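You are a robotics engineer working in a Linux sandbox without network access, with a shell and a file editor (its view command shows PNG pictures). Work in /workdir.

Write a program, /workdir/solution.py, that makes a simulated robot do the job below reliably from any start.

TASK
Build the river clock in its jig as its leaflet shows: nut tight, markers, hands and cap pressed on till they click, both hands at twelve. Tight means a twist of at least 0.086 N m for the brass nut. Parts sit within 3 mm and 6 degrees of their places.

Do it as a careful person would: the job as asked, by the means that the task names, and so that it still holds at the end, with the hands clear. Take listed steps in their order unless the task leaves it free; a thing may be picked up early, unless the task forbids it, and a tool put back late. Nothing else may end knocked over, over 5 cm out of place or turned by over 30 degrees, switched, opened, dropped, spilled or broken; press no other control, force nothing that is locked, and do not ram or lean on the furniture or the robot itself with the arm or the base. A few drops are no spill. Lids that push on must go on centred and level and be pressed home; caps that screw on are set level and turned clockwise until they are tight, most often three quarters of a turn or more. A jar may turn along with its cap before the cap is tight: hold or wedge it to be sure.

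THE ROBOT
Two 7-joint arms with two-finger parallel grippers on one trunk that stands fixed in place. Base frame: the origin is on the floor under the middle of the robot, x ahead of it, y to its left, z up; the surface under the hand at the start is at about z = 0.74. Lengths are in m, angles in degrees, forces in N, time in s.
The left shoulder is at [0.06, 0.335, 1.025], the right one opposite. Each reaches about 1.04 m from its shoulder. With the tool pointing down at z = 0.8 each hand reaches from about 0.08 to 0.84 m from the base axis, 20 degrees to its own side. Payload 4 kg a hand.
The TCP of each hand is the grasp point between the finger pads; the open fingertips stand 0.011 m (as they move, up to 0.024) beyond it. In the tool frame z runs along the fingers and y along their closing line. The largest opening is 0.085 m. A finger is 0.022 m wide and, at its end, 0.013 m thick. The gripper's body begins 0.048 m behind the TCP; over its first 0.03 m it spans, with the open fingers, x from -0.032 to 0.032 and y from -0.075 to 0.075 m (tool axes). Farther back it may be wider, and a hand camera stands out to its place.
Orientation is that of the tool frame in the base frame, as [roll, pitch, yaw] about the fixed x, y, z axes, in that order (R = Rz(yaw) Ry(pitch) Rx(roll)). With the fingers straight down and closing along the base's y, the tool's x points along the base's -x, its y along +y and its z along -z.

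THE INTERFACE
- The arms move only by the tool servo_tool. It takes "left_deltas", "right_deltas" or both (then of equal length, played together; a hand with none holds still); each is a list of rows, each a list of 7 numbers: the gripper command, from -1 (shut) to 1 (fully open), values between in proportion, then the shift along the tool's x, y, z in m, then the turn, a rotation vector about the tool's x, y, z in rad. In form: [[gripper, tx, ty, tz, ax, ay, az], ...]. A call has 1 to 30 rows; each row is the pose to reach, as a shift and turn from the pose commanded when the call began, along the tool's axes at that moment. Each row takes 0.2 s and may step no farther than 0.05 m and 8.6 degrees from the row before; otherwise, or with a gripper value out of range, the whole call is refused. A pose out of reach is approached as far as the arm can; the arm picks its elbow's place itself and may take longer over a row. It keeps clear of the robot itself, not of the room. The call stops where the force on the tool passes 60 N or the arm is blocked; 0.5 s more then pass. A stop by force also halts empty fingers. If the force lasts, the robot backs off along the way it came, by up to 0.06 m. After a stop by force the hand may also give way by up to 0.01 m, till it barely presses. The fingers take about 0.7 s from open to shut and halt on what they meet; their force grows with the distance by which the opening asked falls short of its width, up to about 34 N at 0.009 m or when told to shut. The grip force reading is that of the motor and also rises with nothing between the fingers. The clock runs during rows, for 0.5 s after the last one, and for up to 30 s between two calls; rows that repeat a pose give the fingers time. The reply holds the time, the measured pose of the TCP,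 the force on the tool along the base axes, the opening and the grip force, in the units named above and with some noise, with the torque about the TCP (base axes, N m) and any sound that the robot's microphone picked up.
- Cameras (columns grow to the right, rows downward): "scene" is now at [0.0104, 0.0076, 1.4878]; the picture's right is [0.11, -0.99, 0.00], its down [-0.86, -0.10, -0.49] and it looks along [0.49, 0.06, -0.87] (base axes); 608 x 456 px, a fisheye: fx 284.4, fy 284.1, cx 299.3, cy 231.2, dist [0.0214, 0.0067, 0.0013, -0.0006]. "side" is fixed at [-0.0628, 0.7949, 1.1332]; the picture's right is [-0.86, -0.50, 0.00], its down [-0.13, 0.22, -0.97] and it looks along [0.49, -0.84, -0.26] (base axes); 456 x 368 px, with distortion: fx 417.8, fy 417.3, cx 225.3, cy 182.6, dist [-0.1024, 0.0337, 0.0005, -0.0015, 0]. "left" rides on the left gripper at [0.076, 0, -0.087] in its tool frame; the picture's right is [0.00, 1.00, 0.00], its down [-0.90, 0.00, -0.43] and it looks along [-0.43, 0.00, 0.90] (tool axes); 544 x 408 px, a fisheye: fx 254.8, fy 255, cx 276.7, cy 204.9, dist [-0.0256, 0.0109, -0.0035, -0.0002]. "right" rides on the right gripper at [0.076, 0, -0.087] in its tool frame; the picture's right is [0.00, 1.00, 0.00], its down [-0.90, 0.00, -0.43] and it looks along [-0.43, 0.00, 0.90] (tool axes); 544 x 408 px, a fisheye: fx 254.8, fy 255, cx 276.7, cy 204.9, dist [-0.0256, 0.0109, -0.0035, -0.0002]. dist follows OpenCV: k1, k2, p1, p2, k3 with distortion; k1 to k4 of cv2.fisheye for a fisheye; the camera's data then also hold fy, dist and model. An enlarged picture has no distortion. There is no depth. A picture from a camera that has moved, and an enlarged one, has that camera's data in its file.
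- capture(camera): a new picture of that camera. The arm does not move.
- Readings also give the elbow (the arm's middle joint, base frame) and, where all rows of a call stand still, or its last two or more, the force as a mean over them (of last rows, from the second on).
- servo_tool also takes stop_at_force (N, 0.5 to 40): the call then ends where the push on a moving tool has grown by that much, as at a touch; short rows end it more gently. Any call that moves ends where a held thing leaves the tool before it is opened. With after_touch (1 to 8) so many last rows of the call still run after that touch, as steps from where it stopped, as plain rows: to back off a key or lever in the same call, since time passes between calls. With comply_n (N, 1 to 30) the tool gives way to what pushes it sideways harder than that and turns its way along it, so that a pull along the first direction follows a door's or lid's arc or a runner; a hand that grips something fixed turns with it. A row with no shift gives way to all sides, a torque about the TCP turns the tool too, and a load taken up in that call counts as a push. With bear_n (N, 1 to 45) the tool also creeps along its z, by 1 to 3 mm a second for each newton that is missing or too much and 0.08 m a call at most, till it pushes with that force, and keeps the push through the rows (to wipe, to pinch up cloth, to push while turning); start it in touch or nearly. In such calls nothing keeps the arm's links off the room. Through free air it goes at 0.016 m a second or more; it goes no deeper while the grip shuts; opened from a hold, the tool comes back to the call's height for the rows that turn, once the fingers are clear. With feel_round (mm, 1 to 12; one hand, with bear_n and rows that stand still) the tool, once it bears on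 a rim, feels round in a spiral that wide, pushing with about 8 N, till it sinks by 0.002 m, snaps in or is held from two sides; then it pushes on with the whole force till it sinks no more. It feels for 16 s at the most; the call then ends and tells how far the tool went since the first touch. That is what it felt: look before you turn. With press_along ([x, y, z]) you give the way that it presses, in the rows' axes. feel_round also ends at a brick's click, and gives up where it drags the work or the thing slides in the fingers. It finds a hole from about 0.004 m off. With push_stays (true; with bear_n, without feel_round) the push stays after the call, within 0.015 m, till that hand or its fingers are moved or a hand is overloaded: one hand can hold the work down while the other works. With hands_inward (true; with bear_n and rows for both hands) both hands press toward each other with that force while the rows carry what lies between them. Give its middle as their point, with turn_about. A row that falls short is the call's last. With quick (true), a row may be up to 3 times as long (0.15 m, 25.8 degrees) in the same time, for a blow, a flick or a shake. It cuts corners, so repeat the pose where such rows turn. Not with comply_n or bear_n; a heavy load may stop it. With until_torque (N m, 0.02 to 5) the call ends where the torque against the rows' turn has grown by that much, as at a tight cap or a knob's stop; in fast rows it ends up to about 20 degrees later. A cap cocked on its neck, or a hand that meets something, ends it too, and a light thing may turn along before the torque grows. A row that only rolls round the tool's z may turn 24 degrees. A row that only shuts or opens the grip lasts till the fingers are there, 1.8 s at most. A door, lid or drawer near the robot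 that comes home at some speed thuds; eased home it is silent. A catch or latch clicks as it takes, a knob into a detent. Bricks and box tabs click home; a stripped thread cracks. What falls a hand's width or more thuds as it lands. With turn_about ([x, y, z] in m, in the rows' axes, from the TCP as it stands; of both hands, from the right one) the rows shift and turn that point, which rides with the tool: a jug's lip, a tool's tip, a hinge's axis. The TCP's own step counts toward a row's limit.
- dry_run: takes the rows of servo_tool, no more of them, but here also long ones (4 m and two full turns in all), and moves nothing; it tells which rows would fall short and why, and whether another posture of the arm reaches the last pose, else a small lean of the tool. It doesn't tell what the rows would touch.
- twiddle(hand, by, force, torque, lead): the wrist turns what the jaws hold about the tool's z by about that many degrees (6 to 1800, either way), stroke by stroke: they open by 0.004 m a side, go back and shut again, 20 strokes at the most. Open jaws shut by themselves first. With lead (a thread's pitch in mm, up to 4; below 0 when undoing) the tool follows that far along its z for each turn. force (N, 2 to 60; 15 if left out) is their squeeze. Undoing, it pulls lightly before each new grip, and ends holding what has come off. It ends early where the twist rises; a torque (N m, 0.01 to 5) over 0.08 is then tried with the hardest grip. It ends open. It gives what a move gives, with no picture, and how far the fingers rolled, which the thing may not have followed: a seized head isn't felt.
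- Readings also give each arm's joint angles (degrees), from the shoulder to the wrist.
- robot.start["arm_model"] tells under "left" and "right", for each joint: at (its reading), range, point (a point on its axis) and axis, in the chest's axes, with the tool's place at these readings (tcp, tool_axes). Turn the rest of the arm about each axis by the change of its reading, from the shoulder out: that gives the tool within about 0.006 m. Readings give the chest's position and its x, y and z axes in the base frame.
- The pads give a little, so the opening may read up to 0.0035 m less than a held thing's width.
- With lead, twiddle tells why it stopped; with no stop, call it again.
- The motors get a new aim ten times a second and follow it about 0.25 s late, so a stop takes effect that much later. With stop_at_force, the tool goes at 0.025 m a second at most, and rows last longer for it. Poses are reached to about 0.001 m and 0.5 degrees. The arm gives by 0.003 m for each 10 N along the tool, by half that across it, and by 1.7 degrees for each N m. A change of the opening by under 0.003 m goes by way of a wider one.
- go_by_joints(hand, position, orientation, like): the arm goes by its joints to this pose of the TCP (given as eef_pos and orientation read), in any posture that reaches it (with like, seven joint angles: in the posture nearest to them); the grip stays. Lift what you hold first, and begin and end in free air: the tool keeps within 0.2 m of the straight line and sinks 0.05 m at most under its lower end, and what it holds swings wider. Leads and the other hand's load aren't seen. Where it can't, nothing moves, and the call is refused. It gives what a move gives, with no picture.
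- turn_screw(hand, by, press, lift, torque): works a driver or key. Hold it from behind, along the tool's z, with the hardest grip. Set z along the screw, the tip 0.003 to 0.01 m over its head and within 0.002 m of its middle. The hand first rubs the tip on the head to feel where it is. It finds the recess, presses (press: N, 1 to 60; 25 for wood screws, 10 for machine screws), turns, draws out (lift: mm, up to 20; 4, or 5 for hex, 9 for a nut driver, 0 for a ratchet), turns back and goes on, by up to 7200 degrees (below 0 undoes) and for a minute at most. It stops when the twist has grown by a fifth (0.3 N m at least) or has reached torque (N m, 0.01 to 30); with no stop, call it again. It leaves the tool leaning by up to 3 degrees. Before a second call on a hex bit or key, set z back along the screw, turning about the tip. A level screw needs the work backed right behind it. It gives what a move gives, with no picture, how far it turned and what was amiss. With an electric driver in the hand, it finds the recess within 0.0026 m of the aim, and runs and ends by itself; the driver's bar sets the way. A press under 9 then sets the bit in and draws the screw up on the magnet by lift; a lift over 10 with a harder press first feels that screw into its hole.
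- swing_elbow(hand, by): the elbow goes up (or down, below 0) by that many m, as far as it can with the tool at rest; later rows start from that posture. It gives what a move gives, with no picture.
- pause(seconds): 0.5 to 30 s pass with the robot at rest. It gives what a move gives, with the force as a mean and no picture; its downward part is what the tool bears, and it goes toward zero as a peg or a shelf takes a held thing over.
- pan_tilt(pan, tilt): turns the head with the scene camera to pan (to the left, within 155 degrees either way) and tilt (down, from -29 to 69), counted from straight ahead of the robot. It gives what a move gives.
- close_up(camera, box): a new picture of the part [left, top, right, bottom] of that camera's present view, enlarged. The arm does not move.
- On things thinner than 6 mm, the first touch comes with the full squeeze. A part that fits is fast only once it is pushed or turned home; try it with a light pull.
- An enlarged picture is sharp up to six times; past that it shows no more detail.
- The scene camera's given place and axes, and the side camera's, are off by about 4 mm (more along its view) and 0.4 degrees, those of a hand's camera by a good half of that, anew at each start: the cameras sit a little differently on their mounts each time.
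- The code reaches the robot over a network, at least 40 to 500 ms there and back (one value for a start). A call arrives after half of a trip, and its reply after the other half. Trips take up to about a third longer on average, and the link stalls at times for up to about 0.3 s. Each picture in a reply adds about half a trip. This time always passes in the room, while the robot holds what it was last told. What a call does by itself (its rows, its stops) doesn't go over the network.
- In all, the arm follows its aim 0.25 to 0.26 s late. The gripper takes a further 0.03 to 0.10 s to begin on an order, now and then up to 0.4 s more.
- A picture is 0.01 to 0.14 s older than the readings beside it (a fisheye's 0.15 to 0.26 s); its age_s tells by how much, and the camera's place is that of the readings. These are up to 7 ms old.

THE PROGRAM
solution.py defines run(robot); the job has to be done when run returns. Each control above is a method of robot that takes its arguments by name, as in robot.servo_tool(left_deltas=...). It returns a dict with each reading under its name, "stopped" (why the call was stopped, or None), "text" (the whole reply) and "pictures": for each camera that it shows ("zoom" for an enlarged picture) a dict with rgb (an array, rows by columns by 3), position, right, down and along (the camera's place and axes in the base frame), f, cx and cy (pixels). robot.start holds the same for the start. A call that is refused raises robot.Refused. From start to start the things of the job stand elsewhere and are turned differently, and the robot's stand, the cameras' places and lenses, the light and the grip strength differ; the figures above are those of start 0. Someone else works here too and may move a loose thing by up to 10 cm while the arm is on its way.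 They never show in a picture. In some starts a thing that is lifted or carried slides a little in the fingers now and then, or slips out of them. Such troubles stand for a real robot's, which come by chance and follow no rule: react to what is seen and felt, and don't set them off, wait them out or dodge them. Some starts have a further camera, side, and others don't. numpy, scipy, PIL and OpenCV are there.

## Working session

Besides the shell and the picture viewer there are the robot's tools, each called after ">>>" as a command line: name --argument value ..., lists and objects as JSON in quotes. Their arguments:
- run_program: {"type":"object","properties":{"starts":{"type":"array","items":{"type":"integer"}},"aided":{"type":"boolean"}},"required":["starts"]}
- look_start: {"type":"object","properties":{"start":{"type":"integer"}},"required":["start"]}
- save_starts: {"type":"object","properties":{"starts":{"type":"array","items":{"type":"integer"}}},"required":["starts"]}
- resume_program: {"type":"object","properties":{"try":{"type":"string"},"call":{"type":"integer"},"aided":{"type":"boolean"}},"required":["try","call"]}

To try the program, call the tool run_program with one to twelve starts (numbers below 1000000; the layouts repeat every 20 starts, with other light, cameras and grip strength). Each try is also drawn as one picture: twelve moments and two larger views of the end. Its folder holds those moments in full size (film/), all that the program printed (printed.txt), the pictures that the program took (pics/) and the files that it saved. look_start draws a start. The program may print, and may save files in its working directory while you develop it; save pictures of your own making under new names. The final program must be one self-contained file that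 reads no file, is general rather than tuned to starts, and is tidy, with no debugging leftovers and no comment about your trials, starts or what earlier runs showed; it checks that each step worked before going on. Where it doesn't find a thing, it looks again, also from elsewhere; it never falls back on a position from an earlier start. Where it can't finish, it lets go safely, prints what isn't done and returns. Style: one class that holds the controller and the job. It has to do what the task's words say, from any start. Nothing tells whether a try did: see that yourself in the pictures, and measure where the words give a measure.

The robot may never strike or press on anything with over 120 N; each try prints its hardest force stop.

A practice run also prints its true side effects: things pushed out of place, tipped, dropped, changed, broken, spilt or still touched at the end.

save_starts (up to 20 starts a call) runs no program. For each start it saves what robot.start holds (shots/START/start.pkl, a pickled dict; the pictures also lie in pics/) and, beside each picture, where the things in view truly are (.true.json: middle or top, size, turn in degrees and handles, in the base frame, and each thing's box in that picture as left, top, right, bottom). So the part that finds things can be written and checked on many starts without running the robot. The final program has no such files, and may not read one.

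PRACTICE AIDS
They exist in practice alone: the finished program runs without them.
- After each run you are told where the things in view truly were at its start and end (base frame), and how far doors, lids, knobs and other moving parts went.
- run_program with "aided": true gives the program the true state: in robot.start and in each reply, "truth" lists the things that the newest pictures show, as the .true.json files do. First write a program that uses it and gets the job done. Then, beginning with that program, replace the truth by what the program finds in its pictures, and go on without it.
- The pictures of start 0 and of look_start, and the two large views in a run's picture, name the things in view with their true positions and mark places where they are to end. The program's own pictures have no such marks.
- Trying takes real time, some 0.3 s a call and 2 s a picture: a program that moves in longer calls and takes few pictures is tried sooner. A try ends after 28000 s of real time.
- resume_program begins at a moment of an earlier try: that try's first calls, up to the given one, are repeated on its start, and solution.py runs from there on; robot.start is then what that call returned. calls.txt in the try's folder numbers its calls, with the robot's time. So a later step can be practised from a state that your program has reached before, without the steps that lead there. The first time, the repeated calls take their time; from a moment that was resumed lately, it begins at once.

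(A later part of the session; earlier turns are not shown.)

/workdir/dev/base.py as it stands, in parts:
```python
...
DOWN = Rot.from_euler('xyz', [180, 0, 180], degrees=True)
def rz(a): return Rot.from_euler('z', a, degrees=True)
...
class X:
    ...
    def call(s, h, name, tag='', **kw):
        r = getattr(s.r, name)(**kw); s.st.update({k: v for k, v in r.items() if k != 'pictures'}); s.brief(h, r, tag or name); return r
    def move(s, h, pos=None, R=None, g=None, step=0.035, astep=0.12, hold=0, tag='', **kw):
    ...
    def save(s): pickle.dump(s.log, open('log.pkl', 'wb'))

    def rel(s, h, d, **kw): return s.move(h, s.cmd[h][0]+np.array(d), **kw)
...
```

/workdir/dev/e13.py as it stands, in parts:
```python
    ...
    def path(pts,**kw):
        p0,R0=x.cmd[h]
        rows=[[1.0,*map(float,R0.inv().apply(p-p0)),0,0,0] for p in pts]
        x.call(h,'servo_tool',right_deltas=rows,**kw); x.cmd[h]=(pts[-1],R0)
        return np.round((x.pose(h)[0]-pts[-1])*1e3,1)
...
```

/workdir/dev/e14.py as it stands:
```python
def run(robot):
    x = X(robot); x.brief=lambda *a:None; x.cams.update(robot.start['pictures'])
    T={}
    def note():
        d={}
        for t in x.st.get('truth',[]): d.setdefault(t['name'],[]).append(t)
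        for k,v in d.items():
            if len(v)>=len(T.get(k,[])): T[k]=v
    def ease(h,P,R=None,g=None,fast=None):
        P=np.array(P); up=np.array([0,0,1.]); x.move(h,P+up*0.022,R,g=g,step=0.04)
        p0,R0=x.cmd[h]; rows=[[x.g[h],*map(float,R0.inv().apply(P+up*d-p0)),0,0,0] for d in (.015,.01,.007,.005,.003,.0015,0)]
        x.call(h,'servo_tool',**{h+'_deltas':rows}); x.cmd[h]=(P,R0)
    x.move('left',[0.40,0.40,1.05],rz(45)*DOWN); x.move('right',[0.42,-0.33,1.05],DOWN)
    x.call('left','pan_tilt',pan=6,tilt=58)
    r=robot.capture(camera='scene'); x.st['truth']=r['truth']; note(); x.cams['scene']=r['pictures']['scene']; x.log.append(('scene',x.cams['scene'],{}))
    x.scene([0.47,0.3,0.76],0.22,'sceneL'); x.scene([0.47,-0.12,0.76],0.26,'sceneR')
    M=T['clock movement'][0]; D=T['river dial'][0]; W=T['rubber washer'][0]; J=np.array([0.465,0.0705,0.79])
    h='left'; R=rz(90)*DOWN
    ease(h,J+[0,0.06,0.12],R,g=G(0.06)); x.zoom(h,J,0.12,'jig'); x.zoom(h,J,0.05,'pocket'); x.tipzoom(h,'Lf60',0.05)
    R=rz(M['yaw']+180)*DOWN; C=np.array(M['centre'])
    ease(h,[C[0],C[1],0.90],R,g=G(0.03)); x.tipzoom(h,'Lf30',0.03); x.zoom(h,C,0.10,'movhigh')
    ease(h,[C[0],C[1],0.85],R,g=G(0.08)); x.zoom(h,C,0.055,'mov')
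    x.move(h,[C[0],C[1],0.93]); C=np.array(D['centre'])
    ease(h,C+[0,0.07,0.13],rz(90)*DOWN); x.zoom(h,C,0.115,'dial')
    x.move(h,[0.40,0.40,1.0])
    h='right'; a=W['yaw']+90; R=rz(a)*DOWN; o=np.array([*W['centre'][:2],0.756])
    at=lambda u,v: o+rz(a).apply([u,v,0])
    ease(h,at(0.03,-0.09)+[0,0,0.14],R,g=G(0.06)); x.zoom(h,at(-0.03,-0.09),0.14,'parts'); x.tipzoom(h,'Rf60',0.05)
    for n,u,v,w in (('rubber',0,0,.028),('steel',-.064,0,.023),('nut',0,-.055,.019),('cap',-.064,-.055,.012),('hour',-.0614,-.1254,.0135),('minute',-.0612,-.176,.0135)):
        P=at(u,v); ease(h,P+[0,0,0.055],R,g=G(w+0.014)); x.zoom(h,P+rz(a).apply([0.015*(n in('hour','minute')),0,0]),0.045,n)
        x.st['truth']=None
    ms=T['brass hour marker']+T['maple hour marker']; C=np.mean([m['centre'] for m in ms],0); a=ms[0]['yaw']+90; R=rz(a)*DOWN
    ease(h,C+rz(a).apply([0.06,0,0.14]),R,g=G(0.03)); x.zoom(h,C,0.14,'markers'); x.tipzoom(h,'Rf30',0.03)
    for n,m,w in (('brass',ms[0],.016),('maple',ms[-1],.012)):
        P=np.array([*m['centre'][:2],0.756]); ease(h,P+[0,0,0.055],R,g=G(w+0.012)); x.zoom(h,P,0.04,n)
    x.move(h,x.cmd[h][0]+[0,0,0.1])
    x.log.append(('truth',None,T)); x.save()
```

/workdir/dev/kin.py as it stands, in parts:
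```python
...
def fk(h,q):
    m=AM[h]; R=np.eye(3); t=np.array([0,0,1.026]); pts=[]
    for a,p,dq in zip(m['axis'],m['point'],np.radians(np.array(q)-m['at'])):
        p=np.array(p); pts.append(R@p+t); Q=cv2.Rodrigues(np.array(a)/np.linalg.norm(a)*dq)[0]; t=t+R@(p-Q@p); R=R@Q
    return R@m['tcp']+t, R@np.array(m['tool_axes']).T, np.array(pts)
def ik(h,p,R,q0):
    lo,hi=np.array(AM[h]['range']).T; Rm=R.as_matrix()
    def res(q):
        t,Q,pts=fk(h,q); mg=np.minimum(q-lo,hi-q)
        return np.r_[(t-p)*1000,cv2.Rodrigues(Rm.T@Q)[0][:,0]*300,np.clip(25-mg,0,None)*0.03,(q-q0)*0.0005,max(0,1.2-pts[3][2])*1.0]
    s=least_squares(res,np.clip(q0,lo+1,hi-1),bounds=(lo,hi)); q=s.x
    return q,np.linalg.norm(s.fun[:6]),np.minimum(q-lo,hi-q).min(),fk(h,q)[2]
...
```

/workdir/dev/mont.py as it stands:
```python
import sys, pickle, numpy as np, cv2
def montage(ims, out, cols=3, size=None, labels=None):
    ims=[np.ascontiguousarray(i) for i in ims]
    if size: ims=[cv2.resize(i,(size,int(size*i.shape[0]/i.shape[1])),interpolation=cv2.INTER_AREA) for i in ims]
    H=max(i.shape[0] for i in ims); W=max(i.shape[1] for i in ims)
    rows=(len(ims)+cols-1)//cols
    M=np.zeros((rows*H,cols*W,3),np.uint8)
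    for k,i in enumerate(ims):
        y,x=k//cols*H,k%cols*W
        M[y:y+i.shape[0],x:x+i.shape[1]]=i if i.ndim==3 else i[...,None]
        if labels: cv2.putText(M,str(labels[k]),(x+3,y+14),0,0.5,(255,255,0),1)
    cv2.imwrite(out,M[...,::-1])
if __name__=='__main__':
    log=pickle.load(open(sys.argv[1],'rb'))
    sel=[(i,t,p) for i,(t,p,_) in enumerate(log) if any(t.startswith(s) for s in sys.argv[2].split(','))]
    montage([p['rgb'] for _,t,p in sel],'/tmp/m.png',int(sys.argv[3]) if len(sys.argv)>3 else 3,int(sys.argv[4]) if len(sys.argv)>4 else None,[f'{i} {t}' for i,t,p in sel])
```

>>> run_program --starts '[3]'

```text
start 3: the program ran to its end; ended at 26 s after 17 calls; force stops 0; side effects: none; picture: runs/020_start3/film.png
truly, at the start (base frame, m): clock movement middle [0.432, 0.22, 0.772], turned -125.0 degrees; river dial middle [0.416, 0.421, 0.799], turned -124.0 degrees; rubber washer middle [0.609, -0.119, 0.757], turned -93.0 degrees; steel washer middle [0.545, -0.116, 0.757], turned -93.0 degrees; brass hour marker middle [0.351, -0.151, 0.755], turned -80.0 degrees; maple hour marker middle [0.358, -0.188, 0.755], turned -80.0 degrees; maple hour marker middle [0.364, -0.225, 0.755], turned -80.0 degrees; brass hour marker middle [0.371, -0.263, 0.755], turned -80.0 degrees; maple hour marker middle [0.377, -0.3, 0.755], turned -80.0 degrees; maple hour marker middle [0.384, -0.338, 0.755], turned -80.0 degrees; brass hour marker middle [0.392, -0.143, 0.755], turned -80.0 degrees; maple hour marker middle [0.399, -0.181, 0.755], turned -80.0 degrees; maple hour marker middle [0.405, -0.218, 0.755], turned -80.0 degrees; brass hour marker middle [0.412, -0.256, 0.755], turned -80.0 degrees; maple hour marker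 middle [0.418, -0.293, 0.755], turned -80.0 degrees; maple hour marker middle [0.425, -0.331, 0.755], turned -80.0 degrees
truly, at the end (base frame, m): clock movement middle [0.432, 0.22, 0.772], turned -125.0 degrees; river dial middle [0.416, 0.421, 0.799], turned -124.0 degrees; rubber washer middle [0.609, -0.119, 0.757], turned -93.0 degrees; steel washer middle [0.545, -0.116, 0.757], turned -93.0 degrees; brass hour marker middle [0.351, -0.151, 0.755], turned -80.0 degrees; maple hour marker middle [0.358, -0.188, 0.755], turned -80.0 degrees; maple hour marker middle [0.364, -0.225, 0.755], turned -80.0 degrees; brass hour marker middle [0.371, -0.263, 0.755], turned -80.0 degrees; maple hour marker middle [0.377, -0.3, 0.755], turned -80.0 degrees; maple hour marker middle [0.384, -0.338, 0.755], turned -80.0 degrees; brass hour marker middle [0.392, -0.143, 0.755], turned -80.0 degrees; maple hour marker middle [0.399, -0.181, 0.755], turned -80.0 degrees; maple hour marker middle [0.405, -0.218, 0.755], turned -80.0 degrees; brass hour marker middle [0.412, -0.256, 0.755], turned -80.0 degrees; maple hour marker middle [0.418, -0.293, 0.755], turned -80.0 degrees; maple hour marker middle [0.425, -0.331, 0.755], turned -80.0 degrees
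.0 q [-7.8, 55.5, -22.5, 68.8, 21.4, 60.0, 140.3] []
   elbow [0.402, -0.3836, 1.2659]
move t 16.3 [0.483, 0.0366, 0.891] [-180.0, 0.2, 178.1] F [0.0, -0.6, 0.9] M [-0.01, 0.04, 0.04] op 0.0851 0.0 q [26.4, 44.7, -28.0, 74.3, 21.3, 66.0, 122.0] ['right hand out of reach, approached as far as the arm can: row 12 (row 12: the arm would meet the other arm; short by 0.004 m and 0.0 degrees)']
   elbow [0.3283, -0.2052, 1.3271]
move t 18.1 [0.4814, 0.0419, 0.8925] [179.9, 0.0, 164.8] F [-0.1, 0.9, -0.1] M [0.02, 0.01, 0.03] op 0.0851 0.2 q [35.5, 42.1, -10.8, 74.3, 7.9, 64.2, 117.8] ['right hand out of reach, approached as far as the arm can: row 3 (row 3: the arm would meet the other arm; short by 0.002 m and 7.0 degrees)']
   elbow [0.2926, -0.1706, 1.3348]
move t 18.8 [0.4814, 0.0417, 0.8923] [179.9, 0.0, 164.9] F [0.2, -0.1, -0.2] M [-0.02, -0.01, -0.02] op 0.0851 0.1 q [35.5, 42.1, -10.8, 74.4, 8.0, 64.2, 117.9] ['right hand out of reach, approached as far as the arm can: row 1 (row 1: the arm would meet the other arm; short by 0.011 m and 5.0 degrees)']
   elbow [0.2926, -0.1706, 1.3348]
move t 19.6 [0.4814, 0.0418, 0.8923] [179.9, 0.0, 164.9] F [1.2, 0.3, 0.8] M [-0.03, 0.0, -0.01] op 0.0851 0.1 q [35.5, 42.1, -10.8, 74.4, 8.0, 64.2, 117.9] ['right hand out of reach, approached as far as the arm can: row 1 (row 1: the arm would meet the other arm; short by 0.035 m and 3.0 degrees)']
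   elbow [0.2926, -0.1706, 1.3348]
move t 20.4 [0.4814, 0.0418, 0.8923] [179.9, 0.0, 164.9] F [0.1, 0.2, -0.2] M [0.02, 0.0, 0.0] op 0.0851 0.1 q [35.5, 42.1, -10.8, 74.4, 8.0, 64.2, 117.9] ['right hand out of reach, approached as far as the arm can: row 1 (row 1: the arm would meet the other arm; short by 0.033 m and 5.0 degrees)']
   elbow [0.2926, -0.1706, 1.3348]
move t 24.1 [0.5429, -0.2849, 0.8061] [-179.6, 0.0, -151.3] F [0.5, 0.3, -0.6] M [0.01, 0.01, -0.02] op 0.0851 0.0 q [-16.0, 46.1, -35.4, 96.2, 34.3, 48.8, 174.4] ['the right upper arm leant on something, up to 40 N', 'hardest press of base, trunk or arm so far: 31 N', 'stops so far: 1', 'stopped in row 11 (right hand): the arm was blocked (upper arm on something outside); the commanded pose is now the measured one']
   elbow [0.3476, -0.4209, 1.3203]
move t 26.2 [0.3485, -0.3376, 0.7993] [180.0, 0.2, 164.8] F [1.3, -0.3, 0.6] M [0.0, 0.04, 0.01] op 0.0851 0.1 q [-24.2, 29.3, -29.4, 133.7, 35.8, 24.3, 129.6] ['hardest press of base, trunk or arm so far: 31 N', 'stops so far: 1']
   elbow [0.2428, -0.4164, 1.397]
```

```bash
cd /workdir && python3 dev/mont.py runs/020_start3/log.pkl s 3 600
```

```text
(no output)
```

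View /tmp/m.png

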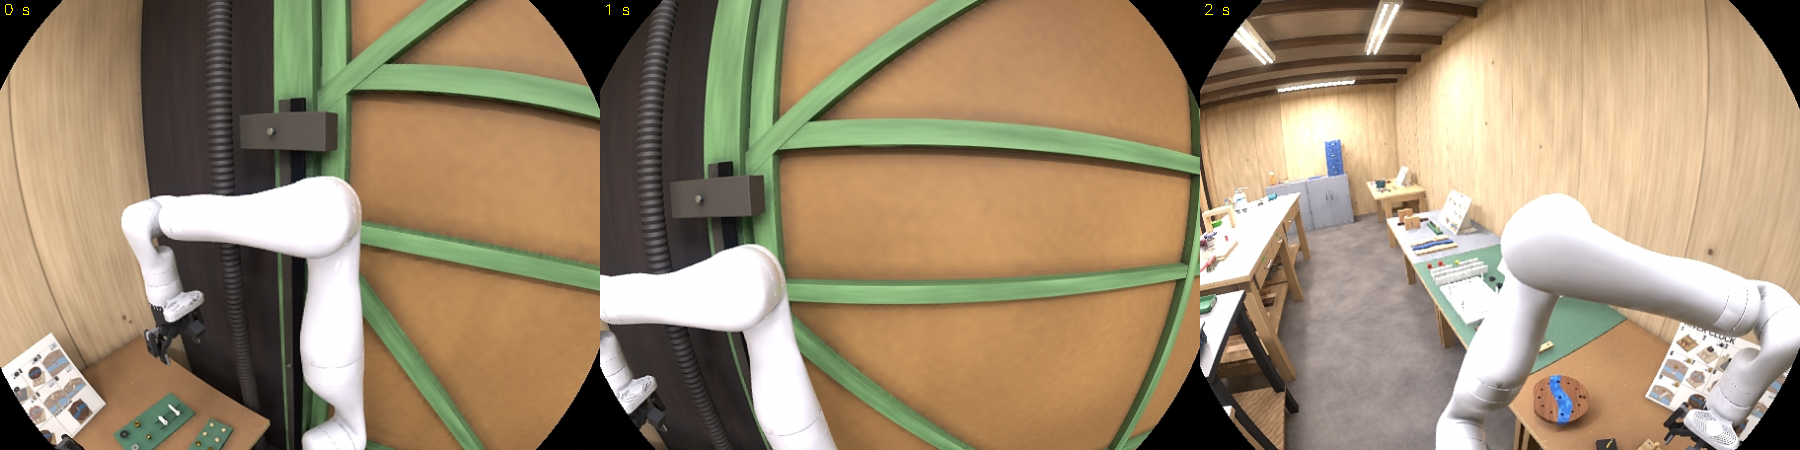

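```bash
cd /workdir && head -16 runs/020_start3/printed.txt | sed 's/F \[.*op//' | cut -c1-420; python3 -c "
import pickle; m=pickle.load(open('dev/arm_model.pkl','rb'))['right']
for k,v in m.items(): print(k,v)"
```

```text
[0.1835, -0.5141, 1.3803]
swing_elbow t 2.6 [0.4345, -0.3266, 1.088] [180.0, 0.0, -180.0]  0.0851 0.1 q [-29.5, 11.4, -36.8, 88.5, 6.9, 82.3, 172.4] ['right hand out of reach, approached as far as the arm can: row 1']
[0.1248, -0.376, 1.4402]
pan_tilt t 4.4 [0.4345, -0.3266, 1.0878] [180.0, 0.0, -180.0]  0.0851 0.0 q [-29.6, 11.4, -36.9, 88.5, 6.9, 82.3, 172.3] []
pan_tilt t 5.9 [0.4345, -0.3267, 1.0879] [180.0, 0.0, -180.0]  0.0851 0.0 q [-29.6, 11.4, -36.9, 88.5, 6.9, 82.3, 172.3] []
pan_tilt t 8.8 [0.4345, -0.3266, 1.0879] [180.0, 0.0, -180.0]  0.0851 0.0 q [-29.6, 11.4, -36.9, 88.5, 6.9, 82.3, 172.3] []
move t 9.8 [0.4198, -0.3305, 1.05] [180.0, 0.0, -180.0]  0.0851 0.1 q [-31.0, 10.4, -36.5, 96.5, 6.4, 75.2, 173.3] []
   elbow [0.115, -0.3734, 1.4364]
move t 11.9 [0.658, -0.2996, 0.9193] [180.0, -0.1, -179.9]  0.0851 0.0 q [-10.2, 48.8, -29.8, 60.6, 22.6, 75.9, 163.7] []
   elbow [0.3703, -0.3927, 1.3048]
move t 13.3 [0.6589, -0.2999, 0.7978] [-179.9, -0.3, 156.9]  0.0851 0.0 q [-7.8, 55.5, -22.5, 68.8, 21.4, 60.0, 140.3] []
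   elbow [0.402, -0.3836, 1.2659]
move t 16.3 [0.483, 0.0366, 0.891] [-180.0, 0.2, 178.1]  0.0851 0.0 q [26.4, 44.7, -28.0, 74.3, 21.3, 66.0, 122.0] ['right hand out of reach, approached as far as the arm can: row 12 (row 12: the arm would meet the other arm; short by 0.004 m and 0.0 degrees)']
   elbow [0.3283, -0.2052, 1.3271]
move t 18.1 [0.4814, 0.0419, 0.8925] [179.9, 0.0, 164.8]  0.0851 0.2 q [35.5, 42.1, -10.8, 74.3, 7.9, 64.2, 117.8] ['right hand out of reach, approached as far as the arm can: row 3 (row 3: the arm would meet the other arm; short by 0.002 m and 7.0 degrees)']
   elbow [0.2926, -0.1706, 1.3348]
at [-39.54, 32.67, -75.4, 90.62, 31.87, 81.62, 141.57]
range [[-175.0, 175.0], [-126.0, 126.0], [-175.0, 175.0], [2.0, 145.0], [-175.0, 175.0], [-117.0, 117.0], [-175.0, 175.0]]
point [[0.06, -0.33, -0.1284], [0.0566, -0.3341, 0.0], [0.1401, -0.4114, 0.1771], [0.2247, -0.4791, 0.3575], [0.3833, -0.3464, 0.3306], [0.4653, -0.2811, 0.3153], [0.4652, -0.2809, 0.1478]]
axis [[0.0, 0.0, 1.0], [0.6366, 0.7712, 0.0], [-0.4162, 0.3436, -0.8418], [-0.4678, 0.713, 0.5223], [-0.7751, -0.6149, 0.1451], [-0.6215, 0.7834, -0.0001], [-0.0006, -0.0003, 1.0]]
slides [False, False, False, False, False, False, False]
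tcp [0.4653, -0.2809, 0.0058]
tool_axes [[-1.0, 0.0, -0.0006], [0.0, 1.0, 0.0003], [0.0006, 0.0003, -1.0]]
```

```bash
cd /workdir && cat > /tmp/a.py <<'EOF'
import sys; sys.path.insert(0,'dev')
from kin import *
for h,P,yaw in (('right',[0.45,-0.27,1.04],-90),('left',[0.42,0.42,1.04],90)):
    q,e,m,pts=ik(h,np.array(P),rz(yaw)*DOWN,np.array([0,15,0,95,0,70,90.])); print(h,q.round(),pts[3].round(3))
    for i in range(20):
        s=pickle.load(open(f'shots/{i}/start.pkl','rb')); q0=np.array(s[h+'_joint angles'])
        L=[fk(h,q0+(q-q0)*k/20) for k in range(21)]
        if h=='right' and i in(3,7,11,14) or h=='left' and i in (3,4): print(i,q0,'elbow ymin',min(l[2][3][1] for l in L).round(3),'tcp',np.min([l[0] for l in L],0).round(3),np.max([l[0] for l in L],0).round(3),'cam',min((l[0]+l[1]@[.09,0,-.087])[1] for l in L).round(3))
EOF
python3 /tmp/a.py
python3 - <<'EOF'
import re
s=open('/workdir/dev/e14.py').read()
s=s.replace("""x.move('left',[0.40,0.40,1.05],rz(45)*DOWN); x.move('right',[0.42,-0.33,1.05],DOWN)""","""for h,P,yaw in (('left',[0.42,0.42,1.04],90),('right',[0.45,-0.27,1.04],-90)):
        x.call(h,'go_by_joints',hand=h,position=P,orientation=list((rz(yaw)*DOWN).as_euler('xyz',degrees=True)),like=[10,15,0,95,0,70,90]); x.cmd[h]=(np.array(P),rz(yaw)*DOWN)""")
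s=s.replace("x.brief=lambda *a:None;","x.brief=lambda h,r,tag='':print(tag,r['t'],x.st[h+'_eef_pos'],x.st[h+'_elbow'],x.st[h+'_joint angles'],r['stopped'],'reach' in r['text'],file=LOG);")
s=s.replace("def run(robot):\n    x = X(robot);","LOG=open('trace.txt','w')\ndef run(robot):\n    x = X(robot)\n    try: job(x,robot)\n    except Exception as e: print(repr(e))\n    x.save(); LOG.close()\ndef job(x,robot):\n    pass;")
s=s.replace("x.log.append(('truth',None,T)); x.save()","").replace("    M=T['clock","    x.log.append(('truth',None,T))\n    M=T['clock")
s=s.replace("a=W['yaw']+90; R=rz(a)*DOWN","a=W['yaw']+90; R=rz(a-90)*DOWN").replace("at(0.03,-0.09)+[0,0,0.14]","at(-0.03,-0.15)+[0,0,0.14]")
s=s.replace("P=at(u,v); ease(h,P+[0,0,0.055],R,","P=at(u,v); ease(h,P+[0,0,0.055],rz(a-180)*DOWN if n in ('hour','minute') else R,")
s=s.replace("a=ms[0]['yaw']+90; R=rz(a)*DOWN","a=ms[0]['yaw']+90; R=rz(a-90)*DOWN; x.rel(h,[0,0,0.06])").replace("rz(a).apply([0.06,0,0.14])","rz(a).apply([0,-0.06,0.14])").replace("(('brass',ms[0],.016),('maple',ms[-1],.012))","(('maple',ms[-1],.012),('brass',ms[2],.016))")
open('/workdir/dev/e14.py','w').write(s)
EOF
cat dev/base.py dev/e14.py > solution.py; python3 -m py_compile solution.py
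```

```text
right [ 5. 13. -4. 93.  1. 74. 80.] [ 0.153 -0.327  1.436]
3 [-53.4  32.5 -90.2  87.9  32.6  91.9 144.4] elbow ymin -0.514 tcp [ 0.429 -0.327  1.023] [ 0.45  -0.27   1.089] cam -0.327
7 [-35.5  33.4 -62.5  82.5  29.6  81.7 152.8] elbow ymin -0.469 tcp [ 0.45  -0.321  1.014] [ 0.515 -0.27   1.04 ] cam -0.321
11 [  30.5   27.7   64.8   80.   -24.9   87.6 -147.3] elbow ymin -0.327 tcp [ 0.45  -0.4    1.032] [ 0.506 -0.27   1.071] cam -0.458
14 [  42.1   18.    65.3   84.7  -16.3   87.6 -157.2] elbow ymin -0.327 tcp [ 0.45  -0.362  1.04 ] [ 0.459 -0.27   1.1  ] cam -0.429
left [ -9.   9.   7.  97.  -1.  73. 106.] [0.128 0.346 1.441]
3 [ 23.3  18.  -25.4  87.4   7.8  76.4 130.5] elbow ymin 0.285 tcp [0.373 0.048 1.039] [0.446 0.42  1.044] cam 0.048
4 [  6.3  33.6 -32.7  71.6  17.7  79.6 142.2] elbow ymin 0.311 tcp [0.42  0.116 1.015] [0.531 0.42  1.04 ] cam 0.116
```

>>> run_program --starts '[2,3,5,11,13,14,18]' --aided true

```text
start 2: the program ran to its end; ended at 82 s after 57 calls; force stops 0; side effects: none; picture: runs/021_start2/film.png
truly, at the start (base frame, m): clock movement middle [0.388, 0.263, 0.772], turned -76.0 degrees; river dial middle [0.599, 0.29, 0.799], turned -100.0 degrees; rubber washer middle [0.554, -0.144, 0.757], turned -60.0 degrees; steel washer middle [0.499, -0.176, 0.757], turned -60.0 degrees; brass hour marker middle [0.36, -0.106, 0.755], turned -85.0 degrees; maple hour marker middle [0.364, -0.143, 0.755], turned -85.0 degrees; maple hour marker middle [0.367, -0.181, 0.755], turned -85.0 degrees; brass hour marker middle [0.37, -0.219, 0.755], turned -85.0 degrees; maple hour marker middle [0.374, -0.257, 0.755], turned -85.0 degrees; maple hour marker middle [0.377, -0.295, 0.755], turned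 -85.0 degrees; brass hour marker middle [0.402, -0.102, 0.755], turned -85.0 degrees; maple hour marker middle [0.405, -0.14, 0.755], turned -85.0 degrees; maple hour marker middle [0.409, -0.177, 0.755], turned -85.0 degrees; brass hour marker middle [0.412, -0.215, 0.755], turned -85.0 degrees; maple hour marker middle [0.416, -0.253, 0.755], turned -85.0 degrees; maple hour marker middle [0.419, -0.291, 0.755], turned -85.0 degrees
truly, at the end (base frame, m): clock movement middle [0.467, 0.315, 0.772], turned -76.0 degrees; river dial middle [0.599, 0.29, 0.799], turned -100.0 degrees; rubber washer middle [0.554, -0.144, 0.757], turned -60.0 degrees; steel washer middle [0.499, -0.176, 0.757], turned -60.0 degrees; brass hour marker middle [0.36, -0.106, 0.755], turned -85.0 degrees; maple hour marker middle [0.364, -0.143, 0.755], turned -85.0 degrees; maple hour marker middle [0.367, -0.181, 0.755], turned -85.0 degrees; brass hour marker middle [0.37, -0.219, 0.755], turned -85.0 degrees; maple hour marker middle [0.374, -0.257, 0.755], turned -85.0 degrees; maple hour marker middle [0.377, -0.295, 0.755], turned -85.0 degrees; brass hour marker middle [0.402, -0.102, 0.755], turned -85.0 degrees; maple hour marker middle [0.405, -0.14, 0.755], turned -85.0 degrees; maple hour marker middle [0.409, -0.177, 0.755], turned -85.0 degrees; brass hour marker middle [0.412, -0.215, 0.755], turned -85.0 degrees; maple hour marker middle [0.416, -0.253, 0.755], turned -85.0 degrees; maple hour marker middle [0.419, -0.291, 0.755], turned -85.0 degrees

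start 3: the program ran to its end; ended at 68 s after 57 calls; force stops 0; side effects: none; picture: runs/021_start3/film.png
truly, at the start (base frame, m): clock movement middle [0.432, 0.22, 0.772], turned -125.0 degrees; river dial middle [0.416, 0.421, 0.799], turned -124.0 degrees; rubber washer middle [0.609, -0.119, 0.757], turned -93.0 degrees; steel washer middle [0.545, -0.116, 0.757], turned -93.0 degrees; brass hour marker middle [0.351, -0.151, 0.755], turned -80.0 degrees; maple hour marker middle [0.358, -0.188, 0.755], turned -80.0 degrees; maple hour marker middle [0.364, -0.225, 0.755], turned -80.0 degrees; brass hour marker middle [0.371, -0.263, 0.755], turned -80.0 degrees; maple hour marker middle [0.377, -0.3, 0.755], turned -80.0 degrees; maple hour marker middle [0.384, -0.338, 0.755], turned -80.0 degrees; brass hour marker middle [0.392, -0.143, 0.755], turned -80.0 degrees; maple hour marker middle [0.399, -0.181, 0.755], turned -80.0 degrees; maple hour marker middle [0.405, -0.218, 0.755], turned -80.0 degrees; brass hour marker middle [0.412, -0.256, 0.755], turned -80.0 degrees; maple hour marker middle [0.418, -0.293, 0.755], turned -80.0 degrees; maple hour marker middle [0.425, -0.331, 0.755], turned -80.0 degrees
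truly, at the end (base frame, m): clock movement middle [0.432, 0.22, 0.772], turned -125.0 degrees; river dial middle [0.416, 0.421, 0.799], turned -124.0 degrees; rubber washer middle [0.609, -0.119, 0.757], turned -93.0 degrees; steel washer middle [0.545, -0.116, 0.757], turned -93.0 degrees; brass hour marker middle [0.351, -0.151, 0.755], turned -80.0 degrees; maple hour marker middle [0.358, -0.188, 0.755], turned -80.0 degrees; maple hour marker middle [0.364, -0.225, 0.755], turned -80.0 degrees; brass hour marker middle [0.371, -0.263, 0.755], turned -80.0 degrees; maple hour marker middle [0.377, -0.3, 0.755], turned -80.0 degrees; maple hour marker middle [0.384, -0.338, 0.755], turned -80.0 degrees; brass hour marker middle [0.392, -0.143, 0.755], turned -80.0 degrees; maple hour marker middle [0.399, -0.181, 0.755], turned -80.0 degrees; maple hour marker middle [0.405, -0.218, 0.755], turned -80.0 degrees; brass hour marker middle [0.412, -0.256, 0.755], turned -80.0 degrees; maple hour marker middle [0.418, -0.293, 0.755], turned -80.0 degrees; maple hour marker middle [0.425, -0.331, 0.755], turned -80.0 degrees

start 5: the program ran to its end; ended at 87 s after 57 calls; force stops 0; side effects: none; picture: runs/021_start5/film.png
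truly, at the start (base frame, m): clock movement middle [0.377, 0.261, 0.772], turned -109.0 degrees; river dial middle [0.549, 0.27, 0.799], turned -120.0 degrees; rubber washer middle [0.672, -0.15, 0.757], turned -113.0 degrees; steel washer middle [0.613, -0.126, 0.757], turned -113.0 degrees; brass hour marker middle [0.348, -0.092, 0.755], turned -77.0 degrees; maple hour marker middle [0.356, -0.129, 0.755], turned -77.0 degrees; maple hour marker middle [0.364, -0.167, 0.755], turned -77.0 degrees; brass hour marker middle [0.373, -0.204, 0.755], turned -77.0 degrees; maple hour marker middle [0.381, -0.241, 0.755], turned -77.0 degrees; maple hour marker middle [0.389, -0.278, 0.755], turned -77.0 degrees; brass hour marker middle [0.388, -0.083, 0.755], turned -77.0 degrees; maple hour marker middle [0.397, -0.12, 0.755], turned -77.0 degrees; maple hour marker middle [0.405, -0.157, 0.755], turned -77.0 degrees; brass hour marker middle [0.414, -0.194, 0.755], turned -77.0 degrees; maple hour marker middle [0.422, -0.231, 0.755], turned -77.0 degrees; maple hour marker middle [0.43, -0.268, 0.755], turned -77.0 degrees
truly, at the end (base frame, m): clock movement middle [0.438, 0.29, 0.772], turned -110.0 degrees; river dial middle [0.549, 0.27, 0.799], turned -120.0 degrees; rubber washer middle [0.672, -0.15, 0.757], turned -113.0 degrees; steel washer middle [0.613, -0.126, 0.757], turned -113.0 degrees; brass hour marker middle [0.348, -0.092, 0.755], turned -77.0 degrees; maple hour marker middle [0.356, -0.129, 0.755], turned -77.0 degrees; maple hour marker middle [0.364, -0.167, 0.755], turned -77.0 degrees; brass hour marker middle [0.373, -0.204, 0.755], turned -77.0 degrees; maple hour marker middle [0.381, -0.241, 0.755], turned -77.0 degrees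; maple hour marker middle [0.389, -0.278, 0.755], turned -77.0 degrees; brass hour marker middle [0.388, -0.083, 0.755], turned -77.0 degrees; maple hour marker middle [0.397, -0.12, 0.755], turned -77.0 degrees; maple hour marker middle [0.405, -0.157, 0.755], turned -77.0 degrees; brass hour marker middle [0.414, -0.194, 0.755], turned -77.0 degrees; maple hour marker middle [0.422, -0.231, 0.755], turned -77.0 degrees; maple hour marker middle [0.43, -0.268, 0.755], turned -77.0 degrees

start 11: the program ran to its end; ended at 81 s after 57 calls; force stops 0; side effects: none; picture: runs/021_start11/film.png
truly, at the start (base frame, m): clock movement middle [0.357, 0.216, 0.772], turned -95.0 degrees; river dial middle [0.495, 0.409, 0.799], turned -56.0 degrees; rubber washer middle [0.592, -0.105, 0.757], turned -90.0 degrees; steel washer middle [0.528, -0.105, 0.757], turned -90.0 degrees; brass hour marker middle [0.348, -0.141, 0.755], turned -69.0 degrees; maple hour marker middle [0.362, -0.176, 0.755], turned -69.0 degrees; maple hour marker middle [0.375, -0.212, 0.755], turned -69.0 degrees; brass hour marker middle [0.389, -0.247, 0.755], turned -69.0 degrees; maple hour marker middle [0.403, -0.283, 0.755], turned -69.0 degrees; maple hour marker middle [0.416, -0.318, 0.755], turned -69.0 degrees; brass hour marker middle [0.388, -0.126, 0.755], turned -69.0 degrees; maple hour marker middle [0.401, -0.161, 0.755], turned -69.0 degrees; maple hour marker middle [0.415, -0.197, 0.755], turned -69.0 degrees; brass hour marker middle [0.428, -0.232, 0.755], turned -69.0 degrees; maple hour marker middle [0.442, -0.268, 0.755], turned -69.0 degrees; maple hour marker middle [0.455, -0.303, 0.755], turned -69.0 degrees
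truly, at the end (base frame, m): clock movement middle [0.357, 0.216, 0.772], turned -95.0 degrees; river dial middle [0.495, 0.409, 0.799], turned -56.0 degrees; rubber washer middle [0.592, -0.105, 0.757], turned -90.0 degrees; steel washer middle [0.528, -0.105, 0.757], turned -90.0 degrees; brass hour marker middle [0.348, -0.141, 0.755], turned -69.0 degrees; maple hour marker middle [0.362, -0.176, 0.755], turned -69.0 degrees; maple hour marker middle [0.375, -0.212, 0.755], turned -69.0 degrees; brass hour marker middle [0.389, -0.247, 0.755], turned -69.0 degrees; maple hour marker middle [0.403, -0.283, 0.755], turned -69.0 degrees; maple hour marker middle [0.416, -0.318, 0.755], turned -69.0 degrees; brass hour marker middle [0.388, -0.126, 0.755], turned -69.0 degrees; maple hour marker middle [0.401, -0.161, 0.755], turned -69.0 degrees; maple hour marker middle [0.415, -0.197, 0.755], turned -69.0 degrees; brass hour marker middle [0.428, -0.232, 0.755], turned -69.0 degrees; maple hour marker middle [0.442, -0.268, 0.755], turned -69.0 degrees; maple hour marker middle [0.455, -0.303, 0.755], turned -69.0 degrees

start 13: the program ran to its end; ended at 74 s after 57 calls; force stops 0; side effects: none; picture: runs/021_start13/film.png
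truly, at the start (base frame, m): clock movement middle [0.378, 0.235, 0.772], turned -112.0 degrees; river dial middle [0.557, 0.276, 0.799], turned -65.0 degrees; rubber washer middle [0.592, -0.092, 0.757], turned -82.0 degrees; steel washer middle [0.528, -0.1, 0.757], turned -82.0 degrees; brass hour marker middle [0.406, -0.098, 0.755], turned -97.0 degrees; maple hour marker middle [0.402, -0.135, 0.755], turned -97.0 degrees; maple hour marker middle [0.397, -0.173, 0.755], turned -97.0 degrees; brass hour marker middle [0.392, -0.211, 0.755], turned -97.0 degrees; maple hour marker middle [0.387, -0.249, 0.755], turned -97.0 degrees; maple hour marker middle [0.383, -0.286, 0.755], turned -97.0 degrees; brass hour marker middle [0.448, -0.103, 0.755], turned -97.0 degrees; maple hour marker middle [0.443, -0.141, 0.755], turned -97.0 degrees; maple hour marker middle [0.438, -0.178, 0.755], turned -97.0 degrees; brass hour marker middle [0.434, -0.216, 0.755], turned -97.0 degrees; maple hour marker middle [0.429, -0.254, 0.755], turned -97.0 degrees; maple hour marker middle [0.424, -0.291, 0.755], turned -97.0 degrees
truly, at the end (base frame, m): clock movement middle [0.378, 0.235, 0.772], turned -112.0 degrees; river dial middle [0.557, 0.276, 0.799], turned -65.0 degrees; rubber washer middle [0.592, -0.092, 0.757], turned -82.0 degrees; steel washer middle [0.528, -0.1, 0.757], turned -82.0 degrees; brass hour marker middle [0.406, -0.098, 0.755], turned -97.0 degrees; maple hour marker middle [0.402, -0.135, 0.755], turned -97.0 degrees; maple hour marker middle [0.397, -0.173, 0.755], turned -97.0 degrees; brass hour marker middle [0.392, -0.211, 0.755], turned -97.0 degrees; maple hour marker middle [0.387, -0.249, 0.755], turned -97.0 degrees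; maple hour marker middle [0.383, -0.286, 0.755], turned -97.0 degrees; brass hour marker middle [0.448, -0.103, 0.755], turned -97.0 degrees; maple hour marker middle [0.443, -0.141, 0.755], turned -97.0 degrees; maple hour marker middle [0.438, -0.178, 0.755], turned -97.0 degrees; brass hour marker middle [0.434, -0.216, 0.755], turned -97.0 degrees; maple hour marker middle [0.429, -0.254, 0.755], turned -97.0 degrees; maple hour marker middle [0.424, -0.291, 0.755], turned -97.0 degrees

start 14: the program ran to its end; ended at 77 s after 57 calls; force stops 0; side effects: none; picture: runs/021_start14/film.png
truly, at the start (base frame, m): clock movement middle [0.4, 0.274, 0.772], turned -72.0 degrees; river dial middle [0.581, 0.38, 0.799], turned -113.0 degrees; rubber washer middle [0.623, -0.152, 0.757], turned -100.0 degrees; steel washer middle [0.56, -0.141, 0.757], turned -100.0 degrees; brass hour marker middle [0.368, -0.153, 0.755], turned -79.0 degrees; maple hour marker middle [0.376, -0.191, 0.755], turned -79.0 degrees; maple hour marker middle [0.383, -0.228, 0.755], turned -79.0 degrees; brass hour marker middle [0.391, -0.265, 0.755], turned -79.0 degrees; maple hour marker middle [0.398, -0.303, 0.755], turned -79.0 degrees; maple hour marker middle [0.405, -0.34, 0.755], turned -79.0 degrees; brass hour marker middle [0.41, -0.145, 0.755], turned -79.0 degrees; maple hour marker middle [0.417, -0.183, 0.755], turned -79.0 degrees; maple hour marker middle [0.424, -0.22, 0.755], turned -79.0 degrees; brass hour marker middle [0.432, -0.257, 0.755], turned -79.0 degrees; maple hour marker middle [0.439, -0.294, 0.755], turned -79.0 degrees; maple hour marker middle [0.447, -0.332, 0.755], turned -79.0 degrees
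truly, at the end (base frame, m): clock movement middle [0.4, 0.274, 0.772], turned -72.0 degrees; river dial middle [0.581, 0.38, 0.799], turned -113.0 degrees; rubber washer middle [0.623, -0.152, 0.757], turned -100.0 degrees; steel washer middle [0.56, -0.141, 0.757], turned -100.0 degrees; brass hour marker middle [0.368, -0.153, 0.755], turned -79.0 degrees; maple hour marker middle [0.376, -0.191, 0.755], turned -79.0 degrees; maple hour marker middle [0.383, -0.228, 0.755], turned -79.0 degrees; brass hour marker middle [0.391, -0.265, 0.755], turned -79.0 degrees; maple hour marker middle [0.398, -0.303, 0.755], turned -79.0 degrees; maple hour marker middle [0.405, -0.34, 0.755], turned -79.0 degrees; brass hour marker middle [0.41, -0.145, 0.755], turned -79.0 degrees; maple hour marker middle [0.417, -0.183, 0.755], turned -79.0 degrees; maple hour marker middle [0.424, -0.22, 0.755], turned -79.0 degrees; brass hour marker middle [0.432, -0.257, 0.755], turned -79.0 degrees; maple hour marker middle [0.439, -0.294, 0.755], turned -79.0 degrees; maple hour marker middle [0.447, -0.332, 0.755], turned -79.0 degrees

start 18: the program ran to its end; ended at 74 s after 57 calls; force stops 0; side effects: none; picture: runs/021_start18/film.png
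truly, at the start (base frame, m): clock movement middle [0.459, 0.226, 0.772], turned -125.0 degrees; river dial middle [0.507, 0.406, 0.799], turned -69.0 degrees; rubber washer middle [0.574, -0.116, 0.757], turned -91.0 degrees; steel washer middle [0.51, -0.115, 0.757], turned -91.0 degrees; brass hour marker middle [0.395, -0.133, 0.755], turned -92.0 degrees; maple hour marker middle [0.394, -0.171, 0.755], turned -92.0 degrees; maple hour marker middle [0.392, -0.208, 0.755], turned -92.0 degrees; brass hour marker middle [0.391, -0.246, 0.755], turned -92.0 degrees; maple hour marker middle [0.39, -0.284, 0.755], turned -92.0 degrees; maple hour marker middle [0.389, -0.322, 0.755], turned -92.0 degrees; brass hour marker middle [0.437, -0.134, 0.755], turned -92.0 degrees; maple hour marker middle [0.436, -0.172, 0.755], turned -92.0 degrees; maple hour marker middle [0.434, -0.21, 0.755], turned -92.0 degrees; brass hour marker middle [0.433, -0.248, 0.755], turned -92.0 degrees; maple hour marker middle [0.432, -0.286, 0.755], turned -92.0 degrees; maple hour marker middle [0.431, -0.324, 0.755], turned -92.0 degrees
truly, at the end (base frame, m): clock movement middle [0.459, 0.226, 0.772], turned -125.0 degrees; river dial middle [0.507, 0.406, 0.799], turned -69.0 degrees; rubber washer middle [0.574, -0.116, 0.757], turned -91.0 degrees; steel washer middle [0.51, -0.115, 0.757], turned -91.0 degrees; brass hour marker middle [0.395, -0.133, 0.755], turned -92.0 degrees; maple hour marker middle [0.394, -0.171, 0.755], turned -92.0 degrees; maple hour marker middle [0.392, -0.208, 0.755], turned -92.0 degrees; brass hour marker middle [0.391, -0.246, 0.755], turned -92.0 degrees; maple hour marker middle [0.39, -0.284, 0.755], turned -92.0 degrees;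 maple hour marker middle [0.389, -0.322, 0.755], turned -92.0 degrees; brass hour marker middle [0.437, -0.134, 0.755], turned -92.0 degrees; maple hour marker middle [0.436, -0.172, 0.755], turned -92.0 degrees; maple hour marker middle [0.434, -0.21, 0.755], turned -92.0 degrees; brass hour marker middle [0.433, -0.248, 0.755], turned -92.0 degrees; maple hour marker middle [0.432, -0.286, 0.755], turned -92.0 degrees; maple hour marker middle [0.431, -0.324, 0.755], turned -92.0 degrees
```

```bash
cd /workdir; cat runs/021_start*/printed.txt; for i in 3 5 11; do head -2 runs/021_start$i/trace.txt; done; python3 - <<'EOF'
import glob,re
for f in sorted(glob.glob('/workdir/runs/021_start*/trace.txt')):
    L=open(f).read().split('\n')[:-1]; E=[eval(re.findall(r'\[.*?\]',l)[1]) for l in L]; Q=[eval(re.findall(r'\[.*?\]',l)[2]) for l in L]
    print(f[-20:],len(L),'ymin',min(e[1] for e in E),'j7',min(q[6] for q in Q),max(q[6] for q in Q),'j4',max(q[3] for q in Q),[l for l in L if not l.endswith('None False')])
EOF
python3 dev/mont.py runs/021_start5/log.pkl scene,jig,pocket,L,mov,dial,parts,R,rub,st,nut,cap,hour,min,mark,bra,map 6 320
```

```text
go_by_joints 2.4 [0.4195, 0.4205, 1.0406] [0.126, 0.3458, 1.439] [-9.9, 9.4, 5.4, 97.2, -1.1, 73.4, 105.5] None False
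go_by_joints 7.2 [0.4508, -0.2702, 1.0405] [0.1562, -0.3231, 1.4329] [7.8, 12.8, -0.9, 93.0, 0.2, 74.3, 81.3] None False
go_by_joints 3.0 [0.419, 0.4215, 1.0401] [0.1275, 0.3501, 1.4388] [-10.9, 9.4, 4.1, 97.3, -0.7, 73.3, 105.0] None False
go_by_joints 7.3 [0.4505, -0.2706, 1.0401] [0.1513, -0.3195, 1.4346] [9.3, 12.5, 0.8, 93.4, 0.0, 73.9, 81.6] None False
go_by_joints 2.9 [0.4193, 0.4213, 1.0391] [0.1271, 0.3486, 1.4389] [-10.0, 9.4, 5.1, 97.4, -0.8, 73.3, 105.2] None False
go_by_joints 15.1 [0.4493, -0.2701, 1.0403] [0.1517, -0.3172, 1.435] [10.6, 12.6, 2.5, 93.3, -0.6, 74.2, 82.1] None False
21_start11/trace.txt 35 ymin -0.3224 j7 6.5 112.5 j4 126.1 []
21_start13/trace.txt 35 ymin -0.3235 j7 12.2 105.4 j4 123.8 []
21_start14/trace.txt 35 ymin -0.3314 j7 2.4 105.4 j4 121.7 []
21_start18/trace.txt 35 ymin -0.3184 j7 6.9 109.1 j4 119.4 []
021_start2/trace.txt 35 ymin -0.3284 j7 39.8 113.8 j4 123.5 []
021_start3/trace.txt 35 ymin -0.3282 j7 4.8 115.7 j4 120.3 []
021_start5/trace.txt 35 ymin -0.3195 j7 -12.8 105.0 j4 125.0 []
```

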